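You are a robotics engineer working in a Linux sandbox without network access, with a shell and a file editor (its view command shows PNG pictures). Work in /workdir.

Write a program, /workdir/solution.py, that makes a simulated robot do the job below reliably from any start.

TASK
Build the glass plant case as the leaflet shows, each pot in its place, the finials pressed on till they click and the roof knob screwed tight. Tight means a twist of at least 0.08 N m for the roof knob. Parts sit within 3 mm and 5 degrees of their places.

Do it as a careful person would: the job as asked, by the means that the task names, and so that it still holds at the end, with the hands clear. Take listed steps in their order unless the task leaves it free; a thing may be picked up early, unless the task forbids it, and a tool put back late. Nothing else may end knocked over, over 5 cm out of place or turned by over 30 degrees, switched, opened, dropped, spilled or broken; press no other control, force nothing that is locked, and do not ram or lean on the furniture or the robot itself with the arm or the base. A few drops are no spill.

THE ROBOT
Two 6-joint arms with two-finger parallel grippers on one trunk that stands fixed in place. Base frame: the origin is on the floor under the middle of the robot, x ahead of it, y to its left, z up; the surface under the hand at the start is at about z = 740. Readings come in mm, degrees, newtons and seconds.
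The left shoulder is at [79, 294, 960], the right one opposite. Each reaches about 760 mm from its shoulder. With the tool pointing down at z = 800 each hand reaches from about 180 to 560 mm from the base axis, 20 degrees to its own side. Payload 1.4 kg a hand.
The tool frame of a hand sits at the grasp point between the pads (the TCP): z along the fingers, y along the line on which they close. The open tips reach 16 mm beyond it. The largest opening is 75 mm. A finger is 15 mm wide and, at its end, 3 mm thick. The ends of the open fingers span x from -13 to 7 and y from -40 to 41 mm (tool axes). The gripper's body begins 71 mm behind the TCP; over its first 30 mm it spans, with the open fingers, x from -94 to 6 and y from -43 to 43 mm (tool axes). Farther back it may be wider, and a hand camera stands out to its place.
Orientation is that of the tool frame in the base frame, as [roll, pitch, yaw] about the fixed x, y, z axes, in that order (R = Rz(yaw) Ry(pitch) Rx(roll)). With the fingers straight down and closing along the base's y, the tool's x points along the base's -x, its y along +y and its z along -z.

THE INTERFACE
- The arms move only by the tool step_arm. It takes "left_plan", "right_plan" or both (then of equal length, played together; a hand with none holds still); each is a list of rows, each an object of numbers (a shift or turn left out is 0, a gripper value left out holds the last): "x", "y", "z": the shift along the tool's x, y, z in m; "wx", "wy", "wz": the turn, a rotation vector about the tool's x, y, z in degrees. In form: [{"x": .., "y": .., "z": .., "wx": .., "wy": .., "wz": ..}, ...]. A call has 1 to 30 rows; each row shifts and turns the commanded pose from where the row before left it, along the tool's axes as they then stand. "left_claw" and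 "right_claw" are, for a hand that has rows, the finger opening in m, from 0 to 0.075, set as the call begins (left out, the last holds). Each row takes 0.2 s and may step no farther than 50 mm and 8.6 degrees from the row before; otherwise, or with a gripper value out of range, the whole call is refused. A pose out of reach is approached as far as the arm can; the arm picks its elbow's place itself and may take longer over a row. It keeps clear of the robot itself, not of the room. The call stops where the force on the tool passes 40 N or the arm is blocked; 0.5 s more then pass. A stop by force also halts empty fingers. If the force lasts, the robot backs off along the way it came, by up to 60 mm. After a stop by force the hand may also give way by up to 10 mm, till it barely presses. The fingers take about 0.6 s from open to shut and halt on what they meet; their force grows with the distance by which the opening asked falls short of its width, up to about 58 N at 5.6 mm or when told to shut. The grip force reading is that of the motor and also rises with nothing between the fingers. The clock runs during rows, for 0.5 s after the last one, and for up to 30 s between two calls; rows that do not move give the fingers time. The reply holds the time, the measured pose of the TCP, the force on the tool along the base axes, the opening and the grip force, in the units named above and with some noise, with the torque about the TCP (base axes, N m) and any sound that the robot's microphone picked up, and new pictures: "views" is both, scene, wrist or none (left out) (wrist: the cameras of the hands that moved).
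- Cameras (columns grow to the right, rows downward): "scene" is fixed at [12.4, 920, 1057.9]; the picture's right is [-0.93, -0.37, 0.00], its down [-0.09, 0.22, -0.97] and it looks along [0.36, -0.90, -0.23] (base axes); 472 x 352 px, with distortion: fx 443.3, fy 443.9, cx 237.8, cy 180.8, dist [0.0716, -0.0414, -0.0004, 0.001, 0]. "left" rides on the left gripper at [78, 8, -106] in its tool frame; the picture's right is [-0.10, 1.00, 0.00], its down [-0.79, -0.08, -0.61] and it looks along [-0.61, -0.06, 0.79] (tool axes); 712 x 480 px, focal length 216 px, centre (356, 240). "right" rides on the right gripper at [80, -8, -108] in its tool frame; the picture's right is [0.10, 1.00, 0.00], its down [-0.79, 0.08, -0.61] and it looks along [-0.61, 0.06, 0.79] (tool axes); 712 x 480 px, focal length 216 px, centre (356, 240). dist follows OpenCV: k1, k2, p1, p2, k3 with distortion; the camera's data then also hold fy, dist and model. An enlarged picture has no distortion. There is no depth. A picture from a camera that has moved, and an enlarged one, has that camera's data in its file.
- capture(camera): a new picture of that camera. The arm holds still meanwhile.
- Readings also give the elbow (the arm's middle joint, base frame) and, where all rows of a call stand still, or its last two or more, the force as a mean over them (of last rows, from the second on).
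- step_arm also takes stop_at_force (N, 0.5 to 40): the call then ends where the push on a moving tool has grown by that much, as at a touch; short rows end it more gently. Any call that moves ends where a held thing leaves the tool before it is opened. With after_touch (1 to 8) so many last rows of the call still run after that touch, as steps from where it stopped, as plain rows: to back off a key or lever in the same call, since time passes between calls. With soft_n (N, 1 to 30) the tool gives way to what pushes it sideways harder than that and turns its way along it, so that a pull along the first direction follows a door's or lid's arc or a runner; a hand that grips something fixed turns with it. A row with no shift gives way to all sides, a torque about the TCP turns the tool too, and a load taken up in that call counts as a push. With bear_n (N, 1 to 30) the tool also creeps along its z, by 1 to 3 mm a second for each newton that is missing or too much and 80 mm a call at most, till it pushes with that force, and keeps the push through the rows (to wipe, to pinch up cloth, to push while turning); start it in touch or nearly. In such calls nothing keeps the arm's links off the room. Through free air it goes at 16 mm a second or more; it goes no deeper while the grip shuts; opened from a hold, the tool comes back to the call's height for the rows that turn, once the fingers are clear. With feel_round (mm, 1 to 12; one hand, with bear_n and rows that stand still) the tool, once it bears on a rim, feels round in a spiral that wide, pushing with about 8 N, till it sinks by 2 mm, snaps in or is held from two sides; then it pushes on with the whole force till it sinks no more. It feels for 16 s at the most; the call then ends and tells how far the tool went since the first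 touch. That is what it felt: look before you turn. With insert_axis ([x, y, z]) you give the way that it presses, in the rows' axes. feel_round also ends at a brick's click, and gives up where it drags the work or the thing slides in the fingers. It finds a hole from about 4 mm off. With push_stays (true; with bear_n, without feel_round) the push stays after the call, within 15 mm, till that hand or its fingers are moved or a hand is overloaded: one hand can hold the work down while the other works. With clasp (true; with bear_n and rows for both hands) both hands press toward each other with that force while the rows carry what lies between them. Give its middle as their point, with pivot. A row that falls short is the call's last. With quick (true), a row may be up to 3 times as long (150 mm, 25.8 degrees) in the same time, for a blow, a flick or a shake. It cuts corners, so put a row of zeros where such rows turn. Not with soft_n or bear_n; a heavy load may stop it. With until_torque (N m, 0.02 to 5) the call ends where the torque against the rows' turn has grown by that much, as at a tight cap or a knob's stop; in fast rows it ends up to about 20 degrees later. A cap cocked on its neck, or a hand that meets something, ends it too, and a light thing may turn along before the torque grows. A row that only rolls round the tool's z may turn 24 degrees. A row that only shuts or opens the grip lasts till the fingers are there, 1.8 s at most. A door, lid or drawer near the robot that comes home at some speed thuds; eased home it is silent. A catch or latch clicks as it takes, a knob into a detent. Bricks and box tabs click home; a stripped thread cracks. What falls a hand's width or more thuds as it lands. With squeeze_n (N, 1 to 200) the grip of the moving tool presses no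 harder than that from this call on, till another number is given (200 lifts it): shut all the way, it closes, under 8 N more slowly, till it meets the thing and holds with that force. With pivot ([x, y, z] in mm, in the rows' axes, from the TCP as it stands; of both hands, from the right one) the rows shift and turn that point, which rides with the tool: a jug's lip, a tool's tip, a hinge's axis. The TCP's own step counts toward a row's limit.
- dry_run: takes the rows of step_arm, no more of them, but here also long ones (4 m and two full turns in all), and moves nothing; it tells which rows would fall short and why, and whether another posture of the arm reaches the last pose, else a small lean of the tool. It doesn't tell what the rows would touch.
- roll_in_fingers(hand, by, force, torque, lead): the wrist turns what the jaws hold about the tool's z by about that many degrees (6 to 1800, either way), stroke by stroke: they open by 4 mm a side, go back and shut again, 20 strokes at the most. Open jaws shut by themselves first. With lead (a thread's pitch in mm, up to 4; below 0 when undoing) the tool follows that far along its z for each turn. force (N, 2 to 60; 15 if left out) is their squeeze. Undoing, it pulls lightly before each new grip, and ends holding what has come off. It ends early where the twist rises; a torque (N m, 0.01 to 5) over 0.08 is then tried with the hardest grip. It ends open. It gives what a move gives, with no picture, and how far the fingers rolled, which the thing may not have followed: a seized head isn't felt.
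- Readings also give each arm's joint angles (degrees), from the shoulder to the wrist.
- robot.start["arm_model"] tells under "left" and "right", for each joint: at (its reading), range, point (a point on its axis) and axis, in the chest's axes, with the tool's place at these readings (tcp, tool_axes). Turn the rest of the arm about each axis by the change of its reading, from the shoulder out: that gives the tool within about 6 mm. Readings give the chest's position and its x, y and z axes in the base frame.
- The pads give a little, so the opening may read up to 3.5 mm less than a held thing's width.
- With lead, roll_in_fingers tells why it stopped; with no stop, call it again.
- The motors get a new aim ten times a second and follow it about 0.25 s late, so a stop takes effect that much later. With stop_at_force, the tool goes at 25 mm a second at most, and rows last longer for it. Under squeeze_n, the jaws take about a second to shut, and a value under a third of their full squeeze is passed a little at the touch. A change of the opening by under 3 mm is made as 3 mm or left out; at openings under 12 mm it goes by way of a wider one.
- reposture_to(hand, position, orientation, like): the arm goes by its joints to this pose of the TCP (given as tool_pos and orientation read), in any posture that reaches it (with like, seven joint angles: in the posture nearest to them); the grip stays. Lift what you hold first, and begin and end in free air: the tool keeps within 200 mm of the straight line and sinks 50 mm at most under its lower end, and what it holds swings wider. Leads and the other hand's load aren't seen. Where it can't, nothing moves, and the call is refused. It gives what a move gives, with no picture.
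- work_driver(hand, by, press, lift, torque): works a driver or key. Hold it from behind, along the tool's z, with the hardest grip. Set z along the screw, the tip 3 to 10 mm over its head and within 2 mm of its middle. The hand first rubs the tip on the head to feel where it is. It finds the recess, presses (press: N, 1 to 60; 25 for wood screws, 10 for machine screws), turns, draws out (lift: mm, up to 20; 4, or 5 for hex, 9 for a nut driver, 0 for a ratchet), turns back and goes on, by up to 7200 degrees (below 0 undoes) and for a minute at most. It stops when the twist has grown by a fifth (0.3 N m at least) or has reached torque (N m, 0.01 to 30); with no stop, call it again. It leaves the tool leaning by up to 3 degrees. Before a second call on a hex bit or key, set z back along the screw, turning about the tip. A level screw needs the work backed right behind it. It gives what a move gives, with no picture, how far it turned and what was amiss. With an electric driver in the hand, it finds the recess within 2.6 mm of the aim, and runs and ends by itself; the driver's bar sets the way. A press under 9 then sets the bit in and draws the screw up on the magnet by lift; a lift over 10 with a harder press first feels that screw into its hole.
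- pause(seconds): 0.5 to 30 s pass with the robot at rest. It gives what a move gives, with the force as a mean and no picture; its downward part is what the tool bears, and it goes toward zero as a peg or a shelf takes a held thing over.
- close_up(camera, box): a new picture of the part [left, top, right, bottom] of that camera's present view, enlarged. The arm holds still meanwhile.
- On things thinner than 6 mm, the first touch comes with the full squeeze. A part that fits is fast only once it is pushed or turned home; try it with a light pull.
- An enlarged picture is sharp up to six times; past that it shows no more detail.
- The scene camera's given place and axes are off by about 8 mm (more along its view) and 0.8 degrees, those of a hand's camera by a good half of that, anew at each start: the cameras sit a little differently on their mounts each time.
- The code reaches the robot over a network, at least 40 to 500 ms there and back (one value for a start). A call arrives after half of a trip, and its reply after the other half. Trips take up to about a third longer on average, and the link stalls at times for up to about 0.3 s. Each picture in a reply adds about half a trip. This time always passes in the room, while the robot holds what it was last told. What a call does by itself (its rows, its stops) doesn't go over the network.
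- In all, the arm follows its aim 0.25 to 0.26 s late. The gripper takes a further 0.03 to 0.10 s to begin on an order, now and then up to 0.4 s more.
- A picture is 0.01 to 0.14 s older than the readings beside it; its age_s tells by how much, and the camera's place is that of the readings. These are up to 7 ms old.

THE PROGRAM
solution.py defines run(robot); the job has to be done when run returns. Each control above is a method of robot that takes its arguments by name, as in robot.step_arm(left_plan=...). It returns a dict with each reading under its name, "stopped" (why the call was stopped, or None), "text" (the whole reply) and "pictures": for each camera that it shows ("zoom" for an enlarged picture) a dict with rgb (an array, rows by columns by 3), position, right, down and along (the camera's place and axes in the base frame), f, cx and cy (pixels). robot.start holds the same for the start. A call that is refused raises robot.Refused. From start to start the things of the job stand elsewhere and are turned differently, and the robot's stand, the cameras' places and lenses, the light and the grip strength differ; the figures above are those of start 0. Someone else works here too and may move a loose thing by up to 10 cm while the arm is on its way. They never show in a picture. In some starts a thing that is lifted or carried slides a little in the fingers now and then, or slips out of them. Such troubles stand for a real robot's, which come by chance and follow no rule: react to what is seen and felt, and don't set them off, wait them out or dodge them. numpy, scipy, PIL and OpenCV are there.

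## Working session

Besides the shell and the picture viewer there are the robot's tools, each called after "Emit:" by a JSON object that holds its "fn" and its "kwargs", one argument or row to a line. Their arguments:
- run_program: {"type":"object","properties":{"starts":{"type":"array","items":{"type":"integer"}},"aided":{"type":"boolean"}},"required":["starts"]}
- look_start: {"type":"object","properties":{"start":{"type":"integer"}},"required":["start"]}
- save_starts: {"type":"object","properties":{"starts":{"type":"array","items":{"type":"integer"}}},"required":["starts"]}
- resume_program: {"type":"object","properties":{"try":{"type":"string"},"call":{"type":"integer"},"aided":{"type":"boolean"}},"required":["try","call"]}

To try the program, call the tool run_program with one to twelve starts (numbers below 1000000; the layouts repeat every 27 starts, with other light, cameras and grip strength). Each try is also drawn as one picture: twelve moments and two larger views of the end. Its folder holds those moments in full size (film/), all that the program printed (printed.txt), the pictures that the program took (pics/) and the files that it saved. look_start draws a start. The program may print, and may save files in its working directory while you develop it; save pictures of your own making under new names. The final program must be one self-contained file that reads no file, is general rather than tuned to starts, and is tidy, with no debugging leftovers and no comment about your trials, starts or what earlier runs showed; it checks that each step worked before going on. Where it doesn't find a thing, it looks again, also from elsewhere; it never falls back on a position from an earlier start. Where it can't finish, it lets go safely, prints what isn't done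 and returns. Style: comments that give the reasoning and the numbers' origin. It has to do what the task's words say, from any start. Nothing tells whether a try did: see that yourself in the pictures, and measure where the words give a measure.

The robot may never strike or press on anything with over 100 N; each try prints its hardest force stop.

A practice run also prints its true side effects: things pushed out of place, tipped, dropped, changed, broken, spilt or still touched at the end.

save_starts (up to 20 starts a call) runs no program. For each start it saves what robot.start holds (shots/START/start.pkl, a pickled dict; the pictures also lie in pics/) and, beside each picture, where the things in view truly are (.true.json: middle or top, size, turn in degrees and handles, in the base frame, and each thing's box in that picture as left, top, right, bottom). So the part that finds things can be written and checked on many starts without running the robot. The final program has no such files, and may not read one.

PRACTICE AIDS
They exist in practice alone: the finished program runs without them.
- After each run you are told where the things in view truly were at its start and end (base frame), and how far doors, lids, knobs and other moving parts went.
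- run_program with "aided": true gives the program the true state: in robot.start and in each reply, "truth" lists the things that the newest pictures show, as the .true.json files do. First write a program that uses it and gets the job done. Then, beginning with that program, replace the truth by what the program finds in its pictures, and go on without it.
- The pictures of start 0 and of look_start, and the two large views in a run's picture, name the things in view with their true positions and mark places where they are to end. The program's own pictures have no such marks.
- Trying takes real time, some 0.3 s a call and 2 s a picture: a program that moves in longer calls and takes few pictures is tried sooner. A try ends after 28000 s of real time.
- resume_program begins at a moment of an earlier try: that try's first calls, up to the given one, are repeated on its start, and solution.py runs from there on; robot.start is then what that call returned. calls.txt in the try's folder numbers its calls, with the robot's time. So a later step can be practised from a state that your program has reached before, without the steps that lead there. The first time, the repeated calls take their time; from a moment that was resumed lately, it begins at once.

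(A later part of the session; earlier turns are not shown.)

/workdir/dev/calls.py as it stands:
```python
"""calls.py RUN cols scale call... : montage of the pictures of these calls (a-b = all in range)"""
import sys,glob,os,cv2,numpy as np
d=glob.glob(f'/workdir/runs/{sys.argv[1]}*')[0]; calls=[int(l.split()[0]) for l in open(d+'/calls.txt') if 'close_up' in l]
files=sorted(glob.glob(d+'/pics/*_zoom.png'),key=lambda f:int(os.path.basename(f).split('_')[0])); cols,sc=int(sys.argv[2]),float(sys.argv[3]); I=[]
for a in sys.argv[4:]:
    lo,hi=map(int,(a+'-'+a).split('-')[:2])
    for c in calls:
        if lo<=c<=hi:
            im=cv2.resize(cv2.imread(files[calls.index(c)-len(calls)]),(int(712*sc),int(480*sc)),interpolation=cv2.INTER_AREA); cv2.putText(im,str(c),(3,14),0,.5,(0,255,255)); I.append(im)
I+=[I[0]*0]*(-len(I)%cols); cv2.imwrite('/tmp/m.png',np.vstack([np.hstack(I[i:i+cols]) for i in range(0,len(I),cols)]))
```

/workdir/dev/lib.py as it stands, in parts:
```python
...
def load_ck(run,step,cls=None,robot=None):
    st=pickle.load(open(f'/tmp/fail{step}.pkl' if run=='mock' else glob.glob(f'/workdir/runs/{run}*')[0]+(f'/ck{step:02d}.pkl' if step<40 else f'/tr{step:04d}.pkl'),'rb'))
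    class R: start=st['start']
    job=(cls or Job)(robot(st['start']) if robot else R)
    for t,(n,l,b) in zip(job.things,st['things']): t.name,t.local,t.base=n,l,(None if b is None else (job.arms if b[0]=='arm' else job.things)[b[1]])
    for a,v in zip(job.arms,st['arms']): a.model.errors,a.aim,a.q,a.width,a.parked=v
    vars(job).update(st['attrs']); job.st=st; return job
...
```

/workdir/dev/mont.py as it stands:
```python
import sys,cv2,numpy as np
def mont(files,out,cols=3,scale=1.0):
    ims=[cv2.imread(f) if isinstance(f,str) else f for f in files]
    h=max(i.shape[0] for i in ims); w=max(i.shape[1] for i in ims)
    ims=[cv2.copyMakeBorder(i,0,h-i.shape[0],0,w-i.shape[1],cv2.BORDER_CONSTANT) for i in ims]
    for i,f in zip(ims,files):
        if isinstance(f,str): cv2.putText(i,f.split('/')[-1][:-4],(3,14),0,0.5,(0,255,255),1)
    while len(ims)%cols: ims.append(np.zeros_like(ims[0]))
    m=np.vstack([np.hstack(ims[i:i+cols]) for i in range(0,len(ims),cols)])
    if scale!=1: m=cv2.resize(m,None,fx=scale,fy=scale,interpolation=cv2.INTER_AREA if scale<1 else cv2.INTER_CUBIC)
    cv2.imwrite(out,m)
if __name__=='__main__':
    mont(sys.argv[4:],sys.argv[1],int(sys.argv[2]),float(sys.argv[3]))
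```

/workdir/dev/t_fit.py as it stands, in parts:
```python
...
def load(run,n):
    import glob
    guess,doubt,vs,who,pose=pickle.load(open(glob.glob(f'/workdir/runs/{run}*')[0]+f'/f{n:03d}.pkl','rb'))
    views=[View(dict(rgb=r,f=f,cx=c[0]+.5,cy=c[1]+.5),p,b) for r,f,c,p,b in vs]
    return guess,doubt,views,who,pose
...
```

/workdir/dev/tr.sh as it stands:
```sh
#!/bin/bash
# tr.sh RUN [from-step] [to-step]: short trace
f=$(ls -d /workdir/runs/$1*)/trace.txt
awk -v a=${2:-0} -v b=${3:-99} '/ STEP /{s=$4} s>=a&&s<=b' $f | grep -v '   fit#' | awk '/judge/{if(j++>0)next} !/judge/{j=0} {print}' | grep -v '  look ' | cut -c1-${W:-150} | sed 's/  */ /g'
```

View /workdir/runs/034_start28/film.png

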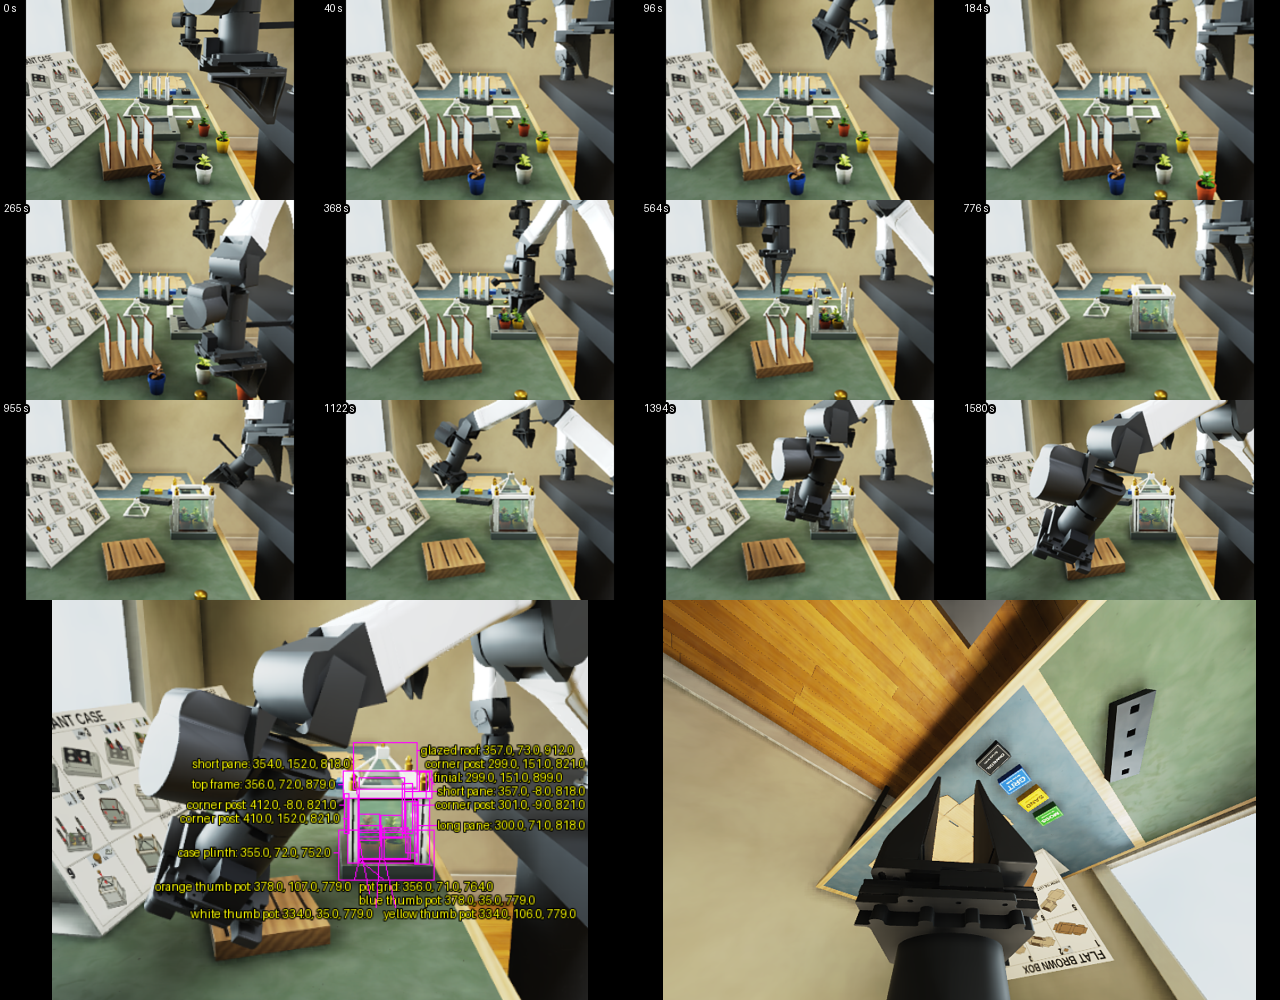

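```bash
cd /workdir; cat /tmp/bg.txt; dev/tr.sh 034 0 99 | head -230
```

```text
13 [ 272. -364.] [836. 572.] easel [716. 154.] knob [511. -13.] fin [ 313. -299.] [ 514. -427.] [ 550. -359.] [ 671. -290.]
14 [ 256. -400.] [836. 592.] easel [692.  16.] knob [578. 109.] fin [ 369. -280.] [ 584. -173.] [279.  15.] [230. 260.]
2 OK | sim 1156 pics 138 cpu 42 site [439. 204.] 90 rack 2 drags pane pane | fra2 gri1 pot4 kno2 pos5 pan4 fin6 roo1
      12:drag hits plinth ; 15:drag hits plinth
13 OK | sim 1246 pics 158 cpu 41 site [400.  91.] 1 rack 13 drags plin pane pane | pot7 gri1 pos4 pan6 fra1 fin6 roo1 kno2
14 OK | sim 1240 pics 145 cpu 42 site [394.  84.] 88 rack 10 drags plin pane pane | gri1 pot4 pos6 pan7 fra1 fin6 roo1 kno1
[0 0s] begin 00:00:21
[0 0s] STEP 0 finding the parts
[61 118s] find pane rack True [539. 326.]
[61 122s] find post stand True [ 510. -299.]
[61 124s] find leaflet True [733. 164.]
[61 126s] find frame True [ 374. -125.]
[61 128s] find roof True [ 573. -118.]
[61 130s] find grid True [369. 297.]
[61 131s] find pot True [314. 134.] [454. 470.] [274. 259.] [347. 424.]
[61 133s] find knob True [358. 59.]
[61 138s] find finial True [ 437. -408.] [ 263. -208.] [ 357. -282.] [358. 12.]
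[61 138s] STEP 1 bringing the plinth within reach
[61 145s] leg plinth left from [415. 84. 766.] lean 0 to [281. 79. 766.] lean 0 table
[61 146s] leg knob left from [356. 61. 767.] lean 15 to [368. 502. 767.] lean 15 table
[61 147s] leg knob left from [356. 61. 767.] lean 15 to [362. 509. 767.] lean 15 table
[63 163s] judge knob 0.88 [356.08 57.46 737.96] [0.47 0.38 0.14]
[73 177s] lowered h 0.2 lag 5.0 F [-5.2 -2.9 16.5]
[75 182s] leg orange pot left from [314. 134. 782.] lean 0 to [272. 515. 782.] lean 0 table
[75 183s] leg orange pot left from [314. 134. 782.] lean 0 to [269. 494. 782.] lean 0 table
[77 187s] judge orange pot 0.80 [313.66 134.24 741.32] [0.54 0.3 0.15]
[87 202s] lowered h 1.2 lag 6.2 F [ 2.6 2.6 16.5]
[89 206s] leg finial right from [356. 9. 758.] lean 0 to [ 350. -342. 758.] lean 0 table
[89 207s] leg finial right from [356. 9. 758.] lean 0 to [ 333. -378. 758.] lean 0 table
[92 216s] judge finial 0.87 [347.21 -0.15 747.88] [0.49 0.38 0.14]
[102 241s] lowered h -1.5 lag 4.7 F [-1.2 0.1 14.9]
[107 251s] judge plinth 0.92 [474.49 88.4 740.11] None
[117 270s] judge plinth 0.92 [354.11 74.98 740.52] None
[117 275s] no leg
[117 275s] STEP 2 the grid
[117 275s] leg grid left from [362. 298. 773.] lean 8 to [347. 75. 779.] lean 8 plinth
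[119 283s] judge grid 0.91 [368.21 296.92 739.03] None
[136 313s] lowered h -0.7 lag 4.2 F [ 0.6 -1.3 9.9]
[139 317s] STEP 3 the orange pot
[139 318s] leg orange pot left from [269. 494. 782.] lean 0 to [375. 112. 788.] lean 0 plinth
[141 322s] judge orange pot 0.70 [269.9 494.58 742.62] [0.53 0.31 0.16]
[157 349s] lowered h -0.7 lag 5.4 F [ 0. 1.1 11.7]
[160 355s] STEP 4 the blue pot
[160 355s] leg blue pot left from [454. 470. 782.] lean 0 to [377. 40. 788.] lean 0 plinth
[162 358s] judge blue pot 0.73 [451.81 469.92 741.18] [0.17 0.31 0.53]
[176 393s] lowered h -0.9 lag 5.5 F [-0.9 0. 8.4]
[179 400s] STEP 5 the yellow pot
[179 400s] leg yellow pot left from [273. 264. 783.] lean 30 to [326. 113. 789.] lean 30 plinth
[181 404s] judge yellow pot 0.78 [274.29 259.74 740.68] [0.46 0.43 0.11]
[196 432s] lowered h -1.6 lag 3.5 F [-9.2 6.6 27.2]
[199 440s] STEP 6 the white pot
[199 440s] leg white pot left from [347. 424. 782.] lean 0 to [333. 38. 788.] lean 0 plinth
[201 446s] judge white pot 0.75 [345.23 424.05 742.26] [0.34 0.34 0.33]
[218 490s] lowered h -0.5 lag 4.6 F [ 0.8 -2. 12. ]
[221 498s] STEP 7 the posts
[221 498s] STEP 8 the posts
[221 498s] leg post right from [ 445. -274. 857.] lean 36 to [406. 157. 859.] lean 36 plinth
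[224 511s] judge post stand 0.79 [ 511.42 -302.39 740.36] None
[243 557s] lowered h -1.0 lag 7.5 F [ 2.3 -0.1 11.2]
[246 563s] STEP 9 the posts
[246 563s] leg post right from [ 490. -294. 857.] lean 24 to [297. 153. 859.] lean 24 plinth
[248 568s] judge post stand 0.78 [ 511.38 -301.99 740.47] None
[267 609s] lowered h 0.7 lag 5.5 F [ 0.6 0.4 11.2]
[270 615s] STEP 10 the posts
[270 615s] leg post right from [ 533. -310. 857.] lean 24 to [412. -3. 859.] lean 24 plinth
[272 619s] judge post stand 0.77 [ 511.94 -300.74 740.19] None
[289 652s] lowered h -0.5 lag 3.8 F [1.9 0.3 7.6]
[292 659s] STEP 11 the posts
[292 659s] leg post right from [ 576. -326. 857.] lean 24 to [302. -7. 859.] lean 24 plinth
[294 665s] judge post stand 0.93 [ 510.43 -299.86 737.92] None
[308 699s] lowered h 0.1 lag 6.4 F [ 1.3 -2.9 17.3]
[311 706s] STEP 12 the panes
[314 714s] judge pane rack 0.97 [538.41 327.23 741.49] None
[325 740s] judge pane rack 0.88 [508.73 317.19 741.02] None
[325 740s] leg pane left from [559. 337. 819.] lean 19 to [409. 81. 838.] lean 19 plinth
[327 743s] judge pane rack 0.86 [508.64 319.14 739.5 ] None
[355 804s] lowered h -2.2 lag 2.3 F [-1.8 1.5 9.1]
[358 812s] STEP 13 the panes
[358 812s] leg pane left from [525. 328. 819.] lean 19 to [299. 77. 838.] lean 19 plinth
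[360 816s] judge pane rack 0.94 [509.09 318.11 740.44] None
[384 886s] lowered h -2.2 lag 1.7 F [ 0.9 -0.5 10.4]
[387 897s] STEP 14 the panes
[387 897s] leg pane left from [491. 316. 819.] lean 23 to [353. -5. 838.] lean 23 plinth
[389 901s] judge pane rack 0.95 [509.37 317.89 740.38] None
[415 977s] lowered h -1.2 lag 3.3 F [ 0.5 -1.6 9.8]
[418 990s] STEP 15 the panes
[420 996s] judge pane rack 0.99 [508.98 318.91 740.9 ] None
[432 1016s] judge pane rack 0.93 [530.37 324.74 740.97] None
[432 1016s] leg pane left from [478. 311. 819.] lean 23 to [347. 155. 838.] lean 23 plinth
[434 1019s] judge pane rack 0.93 [530.18 324.99 740.97] None
[462 1090s] lowered h -2.3 lag 1.6 F [-2.2 1.9 10.4]
[465 1100s] TROUBLE the pane does not sit in its place
[465 1100s] leg pane left from [331. 155. 847.] lean 22 to [347. 155. 838.] lean 23 plinth
[467 1104s] judge plinth 0.96 [352.93 73.51 739.97] None
[494 1179s] lowered h 1.4 lag 4.8 F [-9.3 1.9 23.8]
[497 1188s] STEP 16 the frame
[497 1188s] STEP 17 the frame
[497 1188s] leg frame right from [ 372. -205. 758.] lean 15 to [352. -7. 892.] lean 15 plinth
[500 1195s] judge frame 0.98 [ 374.97 -123.6 741.96] None
[518 1238s] lowered h -1.1 lag 4.3 F [ 0.1 -0.2 9.3]
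[521 1247s] STEP 18 the finials
[521 1248s] leg finial left from [ 264. -201. 757.] lean 45 to [405. 165. 906.] lean 45 plinth
[524 1260s] judge finial 0.84 [ 259.3 -223.21 747.7 ] [0.52 0.37 0.12]
[540 1310s] lowered h 3.1 lag 4.0 F [-2.4 0.2 2.8]
[542 1320s] leg finial left from [403. 157. 904.] lean 15 to [403. 156. 904.] lean 15 plinth
[548 1337s] ! step_arm None ['heard: snap']
[550 1346s] STEP 19 the finials
[550 1349s] leg finial right from [ 336. -378. 759.] lean 15 to [290. 142. 899.] lean 75 plinth
[553 1358s] judge finial 0.97 [ 319.36 -378.82 748.56] [0.53 0.37 0.09]
[567 1394s] lowered h 7.5 lag 8.2 F [-1.2 -1.4 3.9]
[576 1417s] lowered h 0.7 lag 6.1 F [ 0.4 -1.1 3.1]
[578 1429s] leg finial left from [293. 153. 904.] lean 15 to [293. 152. 904.] lean 15 plinth
[587 1460s] ! step_arm None ['heard: snap']
[589 1470s] STEP 20 the finials
[589 1470s] leg finial right from [ 359. -279. 758.] lean 31 to [399. -5. 902.] lean 59 plinth
[592 1481s] judge finial 0.95 [ 347.85 -297.18 749.3 ] [0.52 0.39 0.09]
[608 1513s] lowered h 1.9 lag 4.0 F [-0.7 0.3 4. ]
[610 1525s] leg finial right from [409. -7. 904.] lean 15 to [409. -7. 904.] lean 15 plinth
[620 1554s] ! step_arm None ['heard: snap']
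[622 1561s] STEP 21 the finials
[622 1561s] leg finial right from [ 430. -407. 757.] lean 45 to [291. -6. 906.] lean 45 plinth
[624 1566s] judge finial 0.88 [ 447.94 -411.25 748.86] [0.51 0.39 0.1 ]
[637 1602s] lowered h 2.2 lag 4.7 F [-1.2 -0.4 3.5]
[639 1613s] leg finial right from [299. -10. 904.] lean 15 to [299. -11. 904.] lean 15 plinth
[647 1637s] ! step_arm None ['heard: snap']
[649 1643s] STEP 22 the roof
[649 1643s] leg roof right from [ 567. -118. 806.] lean 30 to [347. 73. 944.] lean 30 plinth
[651 1647s] judge roof 0.90 [ 571.98 -117.09 743.36] None
[670 1679s] lowered h -0.1 lag 7.1 F [-2.1 -3.6 3.3]
[673 1686s] STEP 23 the knob
[673 1687s] leg knob left from [362. 509. 767.] lean 15 to [351. 74. 971.] lean 15 plinth
[676 1695s] judge knob 0.87 [362.3 508.14 738.64] [0.48 0.39 0.11]
[692 1733s] lowered h 0.3 lag 3.1 F [-0.1 -0.5 14.8]
[696 1748s] ! step_arm None ['heard: thud, thud']
[697 1749s] TROUBLE the knob is not where it was expected
[697 1749s] leg knob left from [349. 77. 971.] lean 30 to [352. 78. 971.] lean 30 plinth
[699 1752s] judge plinth 0.84 [354.58 75.11 740.48] None
[701 1755s] TROUBLE the knob is not where it was expected
[703 1758s] judge plinth 0.85 [355.16 75.79 740.29] None
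[707 1764s] judge knob 0.35 [240.25 172.76 741.26] [0.48 0.37 0.15]
[709 1768s] find knob False [0. 0.]
[711 1771s] judge knob 0.55 [232.99 196.63 740.5 ] [0.45 0.36 0.19]
[717 1778s] find knob False [0. 0.]
[719 1782s] judge knob 0.42 [227.55 84.4 740.09] [0.5 0.36 0.14]
[721 1785s] judge knob 0.33 [212.35 125.96 739.97] [0.53 0.35 0.12]
[721 1785s] find knob False [0. 0.]
[723 1788s] find knob False [0. 0.]
[725 1791s] find knob False [0. 0.]
[727 1795s] judge knob 0.47 [247.48 181.81 742.22] [0.45 0.38 0.16]
[729 1804s] find knob False [0. 0.]
[732 1812s] judge knob 0.31 [ 184.62 -197.74 740.78] [0.51 0.37 0.12]
[734 1817s] judge knob 0.31 [ 238.43 -222.29 739.46] [0.53 0.34 0.13]
[736 1820s] judge knob 0.31 [ 232.29 -162.93 740.47] [0.52 0.34 0.14]
[736 1820s] find knob False [0. 0.]
[739 1826s] judge knob 0.30 [195.5 498.97 739.01] [0.44 0.36 0.2 ]
[747 1840s] find knob False [0. 0.]
[750 1846s] find knob False [0. 0.]
[753 1852s] find knob False [0. 0.]
[755 1858s] find knob False [0. 0.]
[757 1862s] find knob False [0. 0.]
[759 1868s] find knob False [0. 0.]
[761 1875s] find knob False [0. 0.]
[764 1882s] judge knob 0.31 [ 242.79 -314.87 740.09] [0.52 0.34 0.13]
[768 1888s] judge knob 0.31 [ 239.83 -429.53 740.26] [0.5 0.34 0.15]
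[772 1894s] judge knob 0.32 [ 240.11 -417.97 740.07] [0.52 0.33 0.15]
[772 1894s] find knob False [0. 0.]
[774 1898s] find knob False [0. 0.]
[777 1904s] judge knob 0.30 [323.9 595.61 740.58] [0.39 0.36 0.25]
[781 1912s] judge knob 0.30 [218.97 561.8 740.2 ] [0.45 0.36 0.19]
[783 1916s] find knob False [0. 0.]
[785 1921s] find knob False [0. 0.]
[788 1928s] find knob False [0. 0.]
[791 1934s] judge knob 0.50 [555.45 426.78 740.51] [0.46 0.34 0.2 ]
[791 1935s] find knob False [0. 0.]
[791 1935s] TROUBLE the knob was not found
[793 1939s] judge knob 0.41 [231.97 190.55 740.56] [0.48 0.34 0.17]
[797 1945s] find knob False [0. 0.]
[799 1950s] judge knob 0.59 [231.82 61.55 740.86] [0.53 0.33 0.14]
[803 1960s] find knob False [0. 0.]
[805 1964s] judge knob 0.36 [222.26 -17.2 740.01] [0.52 0.34 0.14]
[811 1976s] find knob False [0. 0.]
[813 1983s] judge knob 0.30 [231.3 215.15 740.03] [0.48 0.35 0.17]
[815 1987s] find knob False [0. 0.]
[817 1991s] find knob False [0. 0.]
[819 1994s] find knob False [0. 0.]
[821 1997s] judge knob 0.37 [ 240.08 -255.46 741.4 ] [0.51 0.37 0.12]
[827 2005s] find knob False [0. 0.]
[829 2009s] judge knob 0.43 [228.26 322.37 739.4 ] [0.48 0.36 0.16]
[833 2015s] judge knob 0.33 [219.51 368.71 739.48] [0.46 0.37 0.17]
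[835 2019s] judge knob 0.34 [218.57 519.34 741.18] [0.46 0.36 0.18]
[835 2020s] find knob False [0. 0.]
[838 2025s] find knob False [0. 0.]
[841 2035s] find knob False [0. 0.]
[843 2041s] find knob False [0. 0.]
[845 2046s] find knob False [0. 0.]
[847 2051s] find knob False [0. 0.]
[849 2056s] find knob False [0. 0.]
[852 2063s] judge knob 0.30 [ 177.69 -379.32 741. ] [0.49 0.38 0.12]
[854 2066s] judge knob 0.35 [ 240.55 -377.44 739.84] [0.5 0.35 0.15]
[856 2069s] judge knob 0.35 [ 236.35 -344.78 740.51] [0.52 0.33 0.15]
[860 2078s] find knob False [0. 0.]
[862 2083s] find knob False [0. 0.]
[865 2090s] judge knob 0.31 [220.63 628.79 738.27] [0.44 0.38 0.18]
[869 2098s] find knob False [0. 0.]
[871 2103s] find knob False [0. 0.]
[874 2112s] find knob False [0. 0.]
[877 2118s] judge knob 0.47 [562.12 422.9 741.73] [0.47 0.34 0.2 ]
[877 2118s] find knob False [0. 0.]
[877 2118s] TROUBLE the knob was not found
[879 2122s] judge knob 0.57 [262.64 155.76 738.65] [0.52 0.33 0.15]
[881 2125s] judge knob 0.34 [228.37 144.37 740.4 ] [0.5 0.34 0.16]
[881 2125s] find knob False [0. 0.]
[883 2128s] judge knob 0.59 [231.54 59.86 741.06] [0.53 0.33 0.14]
[887 2133s] find knob False [0. 0.]
[889 2135s] judge knob 0.49 [220.2 156.21 740.67] [0.5 0.36 0.15]
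[895 2144s] find knob False [0. 0.]
[897 2149s] judge knob 0.30 [185.75 202.15 740.99] [0.47 0.37 0.16]
[903 2161s] judge knob 0.31 [227.34 218.3 739.81] [0.44 0.36 0.19]
[903 2161s] find knob False [0. 0.]
[905 2168s] find knob False [0. 0.]
[907 2171s] find knob False [0. 0.]
[909 2176s] judge knob 0.36 [ 238.74 -258.55 742.32] [0.5 0.37 0.12]
[915 2185s] judge knob 0.32 [ 236.1 -212.65 740.28] [0.51 0.35 0.15]
[917 2188s] judge knob 0.40 [ 238.14 -284.28 741.61] [0.52 0.35 0.13]
[917 2188s] find knob False [0. 0.]
[919 2193s] judge knob 0.46 [228.11 321.68 739.75] [0.47 0.36 0.17]
[921 2197s] judge knob 0.30 [221.42 280.43 740.49] [0.51 0.36 0.13]
[923 2201s] judge knob 0.36 [198.55 123.75 740.29] [0.52 0.33 0.14]
[925 2208s] find knob False [0. 0.]
[928 2217s] find knob False [0. 0.]
[931 2225s] find knob False [0. 0.]
[933 2229s] find knob False [0. 0.]
[935 2234s] find knob False [0. 0.]
[937 2237s] find knob False [0. 0.]
[939 2241s] find knob False [0. 0.]
[942 2246s] judge knob 0.39 [ 206.78 -335.96 740.23] [0.5 0.36 0.14]
```

```bash
cd /workdir; awk '/ STEP /{s=$4} s==23' runs/034*/trace.txt | head -24 | cut -c1-170; sed -n '677,699p' runs/034*/calls.txt | cut -c1-170; cd dev; python3 calls.py 034 4 0.55 680-697
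```

```text
[673 1686s] STEP 23 the knob
[673 1687s]  leg knob left from [362. 509. 767.] lean 15 to [351.  74. 971.] lean 15 plinth
[676 1695s]   look [364. 509. 755.]
[676 1695s]     judge knob 0.87 [362.3  508.14 738.64] [0.48 0.39 0.11]
[678 1699s]    fit#171 knob sh 0.91 n 96 su 1.5 d [-1.18  1.14  1.85  0.2  -0.07  0.04] sd [0.11 0.18 0.2  0.25 0.24 1.11]
[685 1716s]    fit#172 knob(held) sh 0.76 n 110 su 1.0 d [ 0.79 -0.21  0.04  0.27  0.32 -0.01] sd [0.12 0.2  0.16 0.28 0.28 0.6 ]
[685 1716s]    fit#173 knob(held) sh 0.76 n 110 su 0.4 d [ 0.83 -0.21  0.01  0.36  0.3  -0.01] sd [0.12 0.21 0.17 0.3  0.3  1.8 ]
[685 1716s]    fit#174 knob(held) sh 0.76 n 110 su 0.2 d [ 0.83 -0.21  0.01  0.37  0.31 -0.  ] sd [0.12 0.21 0.17 0.3  0.31 4.19]
[685 1716s]    fit#175 roof sh 0.53 n 193 su 2.7 d [ 4.58  2.89  0.92  0.03 -0.43  0.19] sd [0.07 0.11 0.15 0.13 0.06 0.09]
[685 1716s]    fit#176 roof sh 0.52 n 192 su 0.9 d [ 4.59  2.88  0.91  0.02 -0.42  0.19] sd [0.07 0.12 0.15 0.14 0.06 0.09]
[685 1716s]    fit#177 roof sh 0.53 n 200 su 0.6 d [4.02 2.92 1.29 0.14 0.63 0.09] sd [0.06 0.12 0.15 0.14 0.06 0.09]
[692 1733s]   lowered h 0.3 lag 3.1 F [-0.1 -0.5 14.8]
[694 1736s]    fit#178 knob(held) sh 0.78 n 113 su 0.5 d [-0.05  0.04 -0.    0.27  0.14 -0.01] sd [0.11 0.21 0.16 0.28 0.28 0.6 ]
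[694 1736s]    fit#179 knob(held) sh 0.78 n 112 su 0.2 d [-0.04  0.05 -0.01  0.35  0.13 -0.01] sd [0.12 0.21 0.17 0.29 0.31 1.79]
[694 1736s]    fit#180 knob(held) sh 0.78 n 112 su 0.1 d [-0.06  0.06  0.01  0.4   0.11 -0.01] sd [0.12 0.21 0.17 0.3  0.31 4.19]
[694 1736s]    fit#181 roof sh 0.55 n 195 su 2.6 d [ 3.75  2.44 -0.73  0.06 -0.01  0.08] sd [0.07 0.1  0.13 0.09 0.06 0.09]
[694 1736s]    fit#182 roof sh 0.55 n 194 su 0.9 d [ 3.76  2.4  -0.79  0.04  0.04  0.07] sd [0.07 0.1  0.13 0.09 0.07 0.09]
[694 1737s]    fit#183 roof sh 0.32 n 71 su 1.3 d [ 7.5   4.14 -8.48 -0.14 -1.53 -0.11] sd [0.08 0.44 0.3  0.91 0.1  0.14]
[696 1748s]   ! step_arm None ['heard: thud, thud']
[697 1749s]    fit#184 knob sh 0.08 n 9 su 2.5 d [-0.05  2.78 -0.96 -0.   -0.02  0.08] sd [0.24 0.49 0.54 0.58 0.49 0.71]
[697 1749s]    fit#185 knob sh 0.18 n 20 su 2.6 d [ 6.44 -0.91  1.39 -0.36  3.11  0.05] sd [0.44 0.92 0.6  1.11 1.04 2.14]
[697 1749s]    fit#186 knob sh 0.22 n 22 su 2.5 d [-12.68   0.23 -13.54  -0.29   1.03  -0.05] sd [1.2  1.87 1.53 2.78 2.04 5.  ]
[697 1749s]   TROUBLE the knob is not where it was expected
[697 1749s]  leg knob left from [349.  77. 971.] lean 30 to [352.  78. 971.] lean 30 plinth
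677 1013.8 s step_arm
678 1013.9 s close_up
679 1015.0 s step_arm
680 1016.4 s step_arm
681 1017.3 s step_arm
682 1018.9 s step_arm
683 1023.2 s step_arm
684 1023.2 s close_up
685 1023.4 s close_up
686 1025.3 s step_arm
687 1026.2 s step_arm
688 1027.2 s step_arm
689 1028.2 s step_arm
690 1029.1 s step_arm
691 1030.3 s step_arm
692 1031.4 s step_arm
693 1031.5 s close_up
694 1031.7 s close_up
695 1033.5 s step_arm
696 1036.0 s step_arm
697 1036.1 s close_up
698 1039.0 s step_arm
699 1039.0 s close_up
```

View /tmp/m.png

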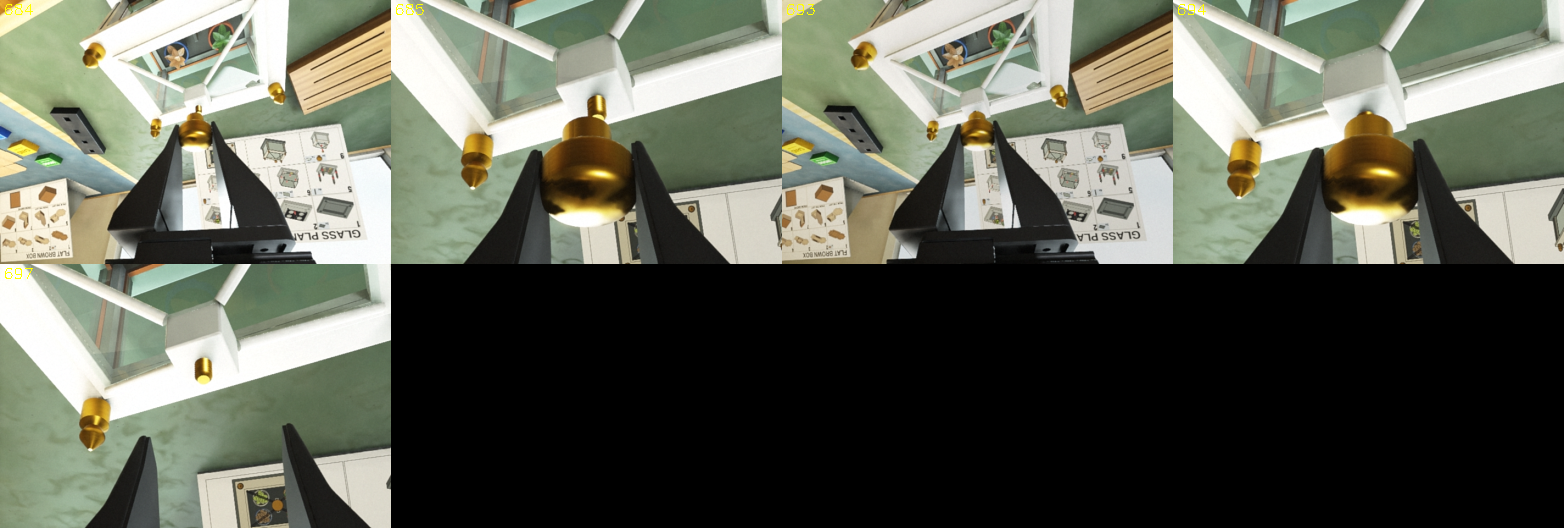

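```bash
cd /workdir/dev; python3 mont.py /tmp/m.png 1 1 ../runs/034*/f175.jpg ../runs/034*/f181.jpg ../runs/034*/f178.jpg
```

```text
(no output)
```

View /tmp/m.png

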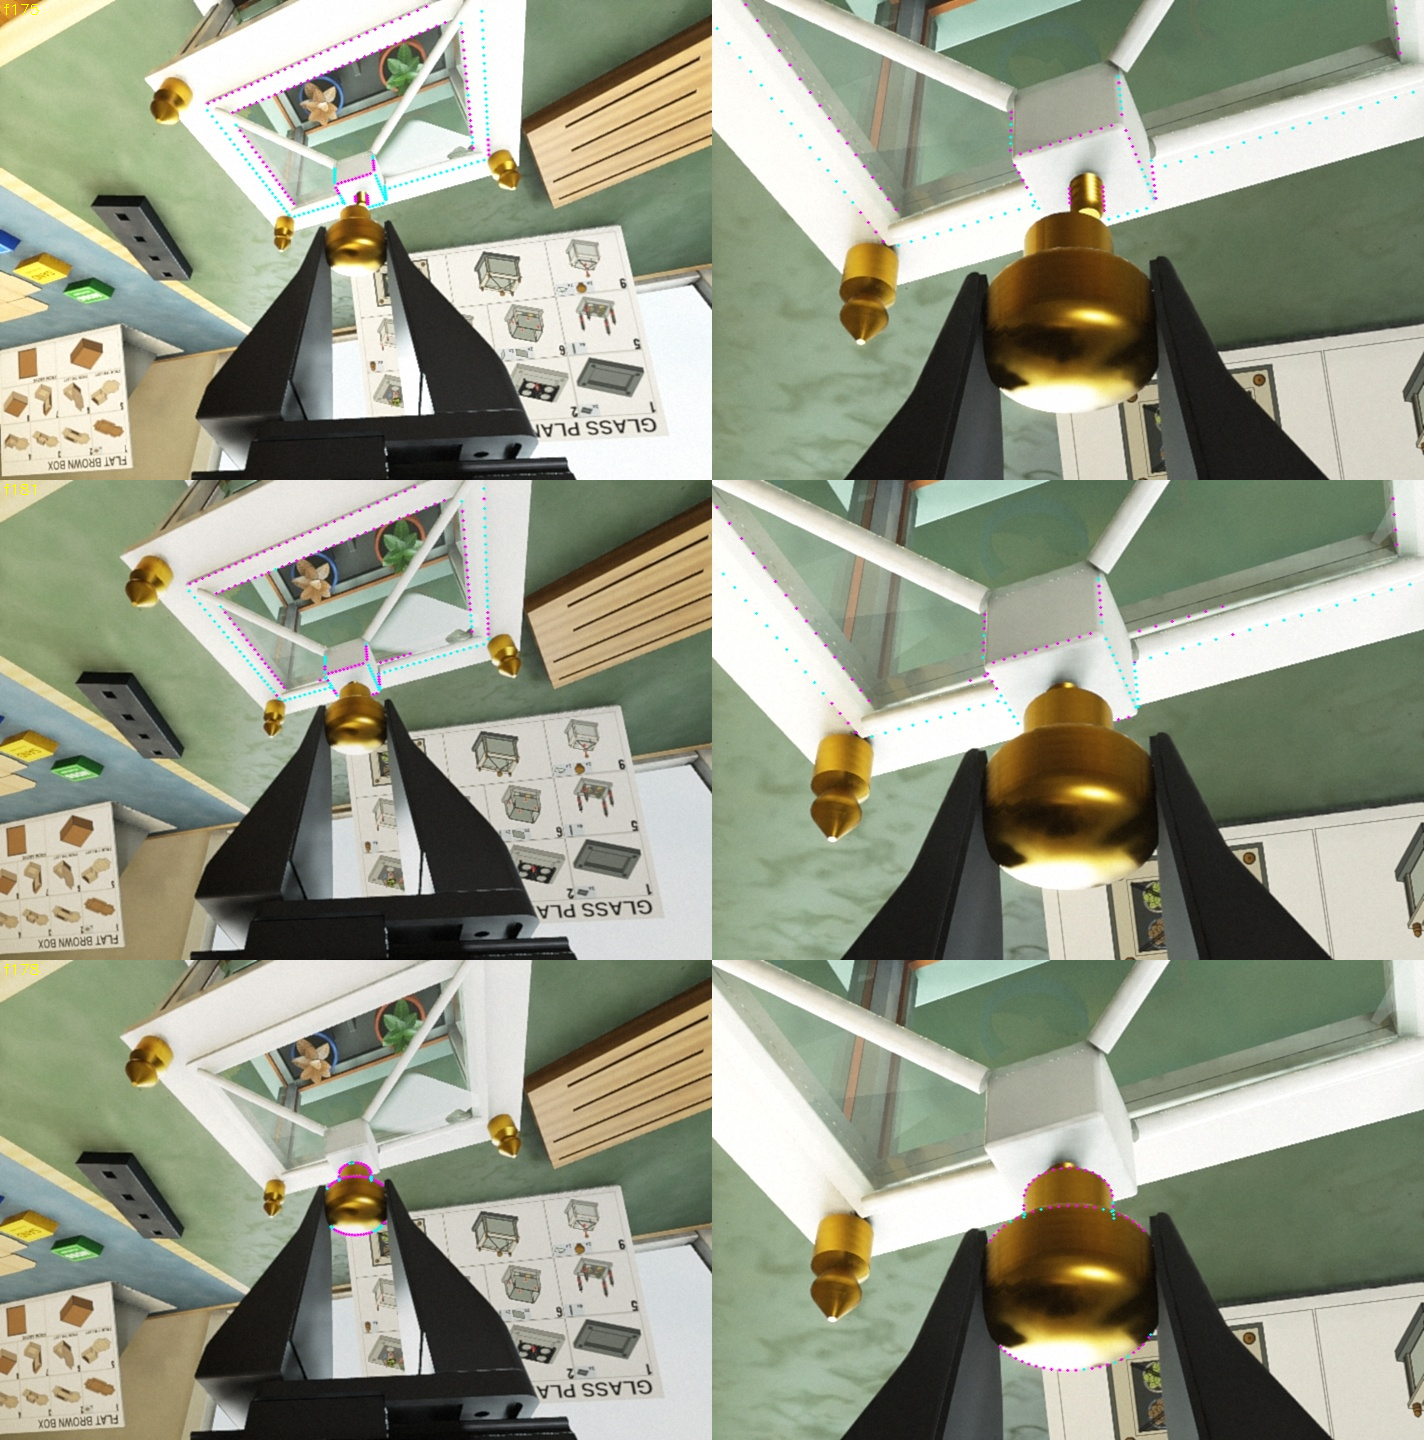

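```bash
cd /workdir/dev; cat lib.py | head -60; cat > /tmp/a.py <<'EOF'
from lib import *
import json,glob
job=load_ck('034',697); arm=job.arms[0]
def tool(c):
    f=sorted(glob.glob(f'/workdir/runs/034*/pics/*{c}*.json'))[0]; d=json.load(open(f)); return d
print(tool(694).keys())
EOF
PYTHONPATH=. python3 /tmp/a.py; ls ../runs/034*/pics | tail -3; ls ../runs/034*/ | grep -v '^f[0-9]\|^ck'; grep -l "knob" x*.py; grep -c . ../runs/0{28,29,30,31}*/trace.txt
```

```text
import os,glob
os.environ.setdefault('OMP_NUM_THREADS','1'); os.environ.setdefault('OPENBLAS_NUM_THREADS','1')
import pickle,sys,time
sys.path.insert(0,'/workdir/dev')
for f in sorted(glob.glob('/workdir/dev/src/[0-8]*.py')): exec(compile(open(f).read(),f,'exec'))
from mont import mont
np.set_printoptions(precision=2,suppress=True,linewidth=200)
def load_ck(run,step,cls=None,robot=None):
    st=pickle.load(open(f'/tmp/fail{step}.pkl' if run=='mock' else glob.glob(f'/workdir/runs/{run}*')[0]+(f'/ck{step:02d}.pkl' if step<40 else f'/tr{step:04d}.pkl'),'rb'))
    class R: start=st['start']
    job=(cls or Job)(robot(st['start']) if robot else R)
    for t,(n,l,b) in zip(job.things,st['things']): t.name,t.local,t.base=n,l,(None if b is None else (job.arms if b[0]=='arm' else job.things)[b[1]])
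    for a,v in zip(job.arms,st['arms']): a.model.errors,a.aim,a.q,a.width,a.parked=v
    vars(job).update(st['attrs']); job.st=st; return job
def plan_picture(job,name='/tmp/plan.png',extra=()):
    img=np.full((700,1300,3),255,np.uint8); px=lambda p:np.int32(np.c_[650-p[:,1],830-p[:,0]])
    cv2.polylines(img,[px(job.mat)],True,(0,160,0))
    for t,T,c in [(t,t.pose,(0,0,0)) for t in job.things if not t.lost]+list(extra):
        p=px(apply(T,t.shape.hull)); cv2.polylines(img,[cv2.convexHull(p)],True,c); cv2.putText(img,t.name[:6],tuple(p.mean(0).astype(int)-(20,0)),0,.4,(200,0,0))
    cv2.imwrite(name,img)
import json
def view_of(run,call,job,hand,width=50):
    d=glob.glob(f'/workdir/runs/{run}*')[0]; calls=[int(l.split()[0]) for l in open(d+'/calls.txt') if 'close_up' in l]
    files=sorted(glob.glob(d+'/pics/*_zoom.png'),key=lambda f:int(os.path.basename(f).split('_')[0])); d=files[calls.index(call)-len(calls)][:-4]
    p=json.load(open(d+'.json')); p['rgb']=np.ascontiguousarray(cv2.imread(d+'.png')[:,:,::-1])
    arm=job.arms[hand=='right']; arm.q=arm.kin.joints_for(camera_pose(p)@inverse(arm.model.given_mount))
    return View(p,arm.pose@arm.model.mount(),hand_solids(width)@inverse(arm.pose))
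def drawn(view,shape,T,reach=2):
    img=np.ascontiguousarray(view.rgb[:,:,::-1]); E=visible_edges(shape,T,view)
    if len(E):
        px,n,_=edge_slopes(view,T,E); o,f=view.edge_offsets(px,n,reach)
        for (u,v),ok in zip(px,f&(abs(o)<1.1)): cv2.circle(img,(int(round(u*8)),int(round(v*8))),7,(255,0,255) if ok else (255,255,0),-1,cv2.LINE_AA,3)
    return img
996_zoom.png
999_zoom.json
999_zoom.png
calls.txt
film
film.png
pics
printed.txt
solution.py
tr0465.pkl
tr0697.pkl
tr0701.pkl
tr0791.pkl
tr0877.pkl
tr0957.pkl
tr1045.pkl
trace.txt
x2.py
../runs/028_start0/trace.txt:56
../runs/029_start0/trace.txt:39
../runs/030_start0/trace.txt:27
../runs/031_start0/trace.txt:34Traceback (most recent call last):
  File "/tmp/a.py", line 1, in <module>
    from lib import *
  File "/workdir/dev/lib.py", line 5, in <module>
    for f in sorted(glob.glob('/workdir/dev/src/[0-8]*.py')): exec(compile(open(f).read(),f,'exec'))
                                                              ~~~~^^^^^^^^^^^^^^^^^^^^^^^^^^^^^^^^^^
  File "/workdir/dev/src/00_head.py", line 8, in <module>
    import cv2
ModuleNotFoundError: No module named 'cv2'
```

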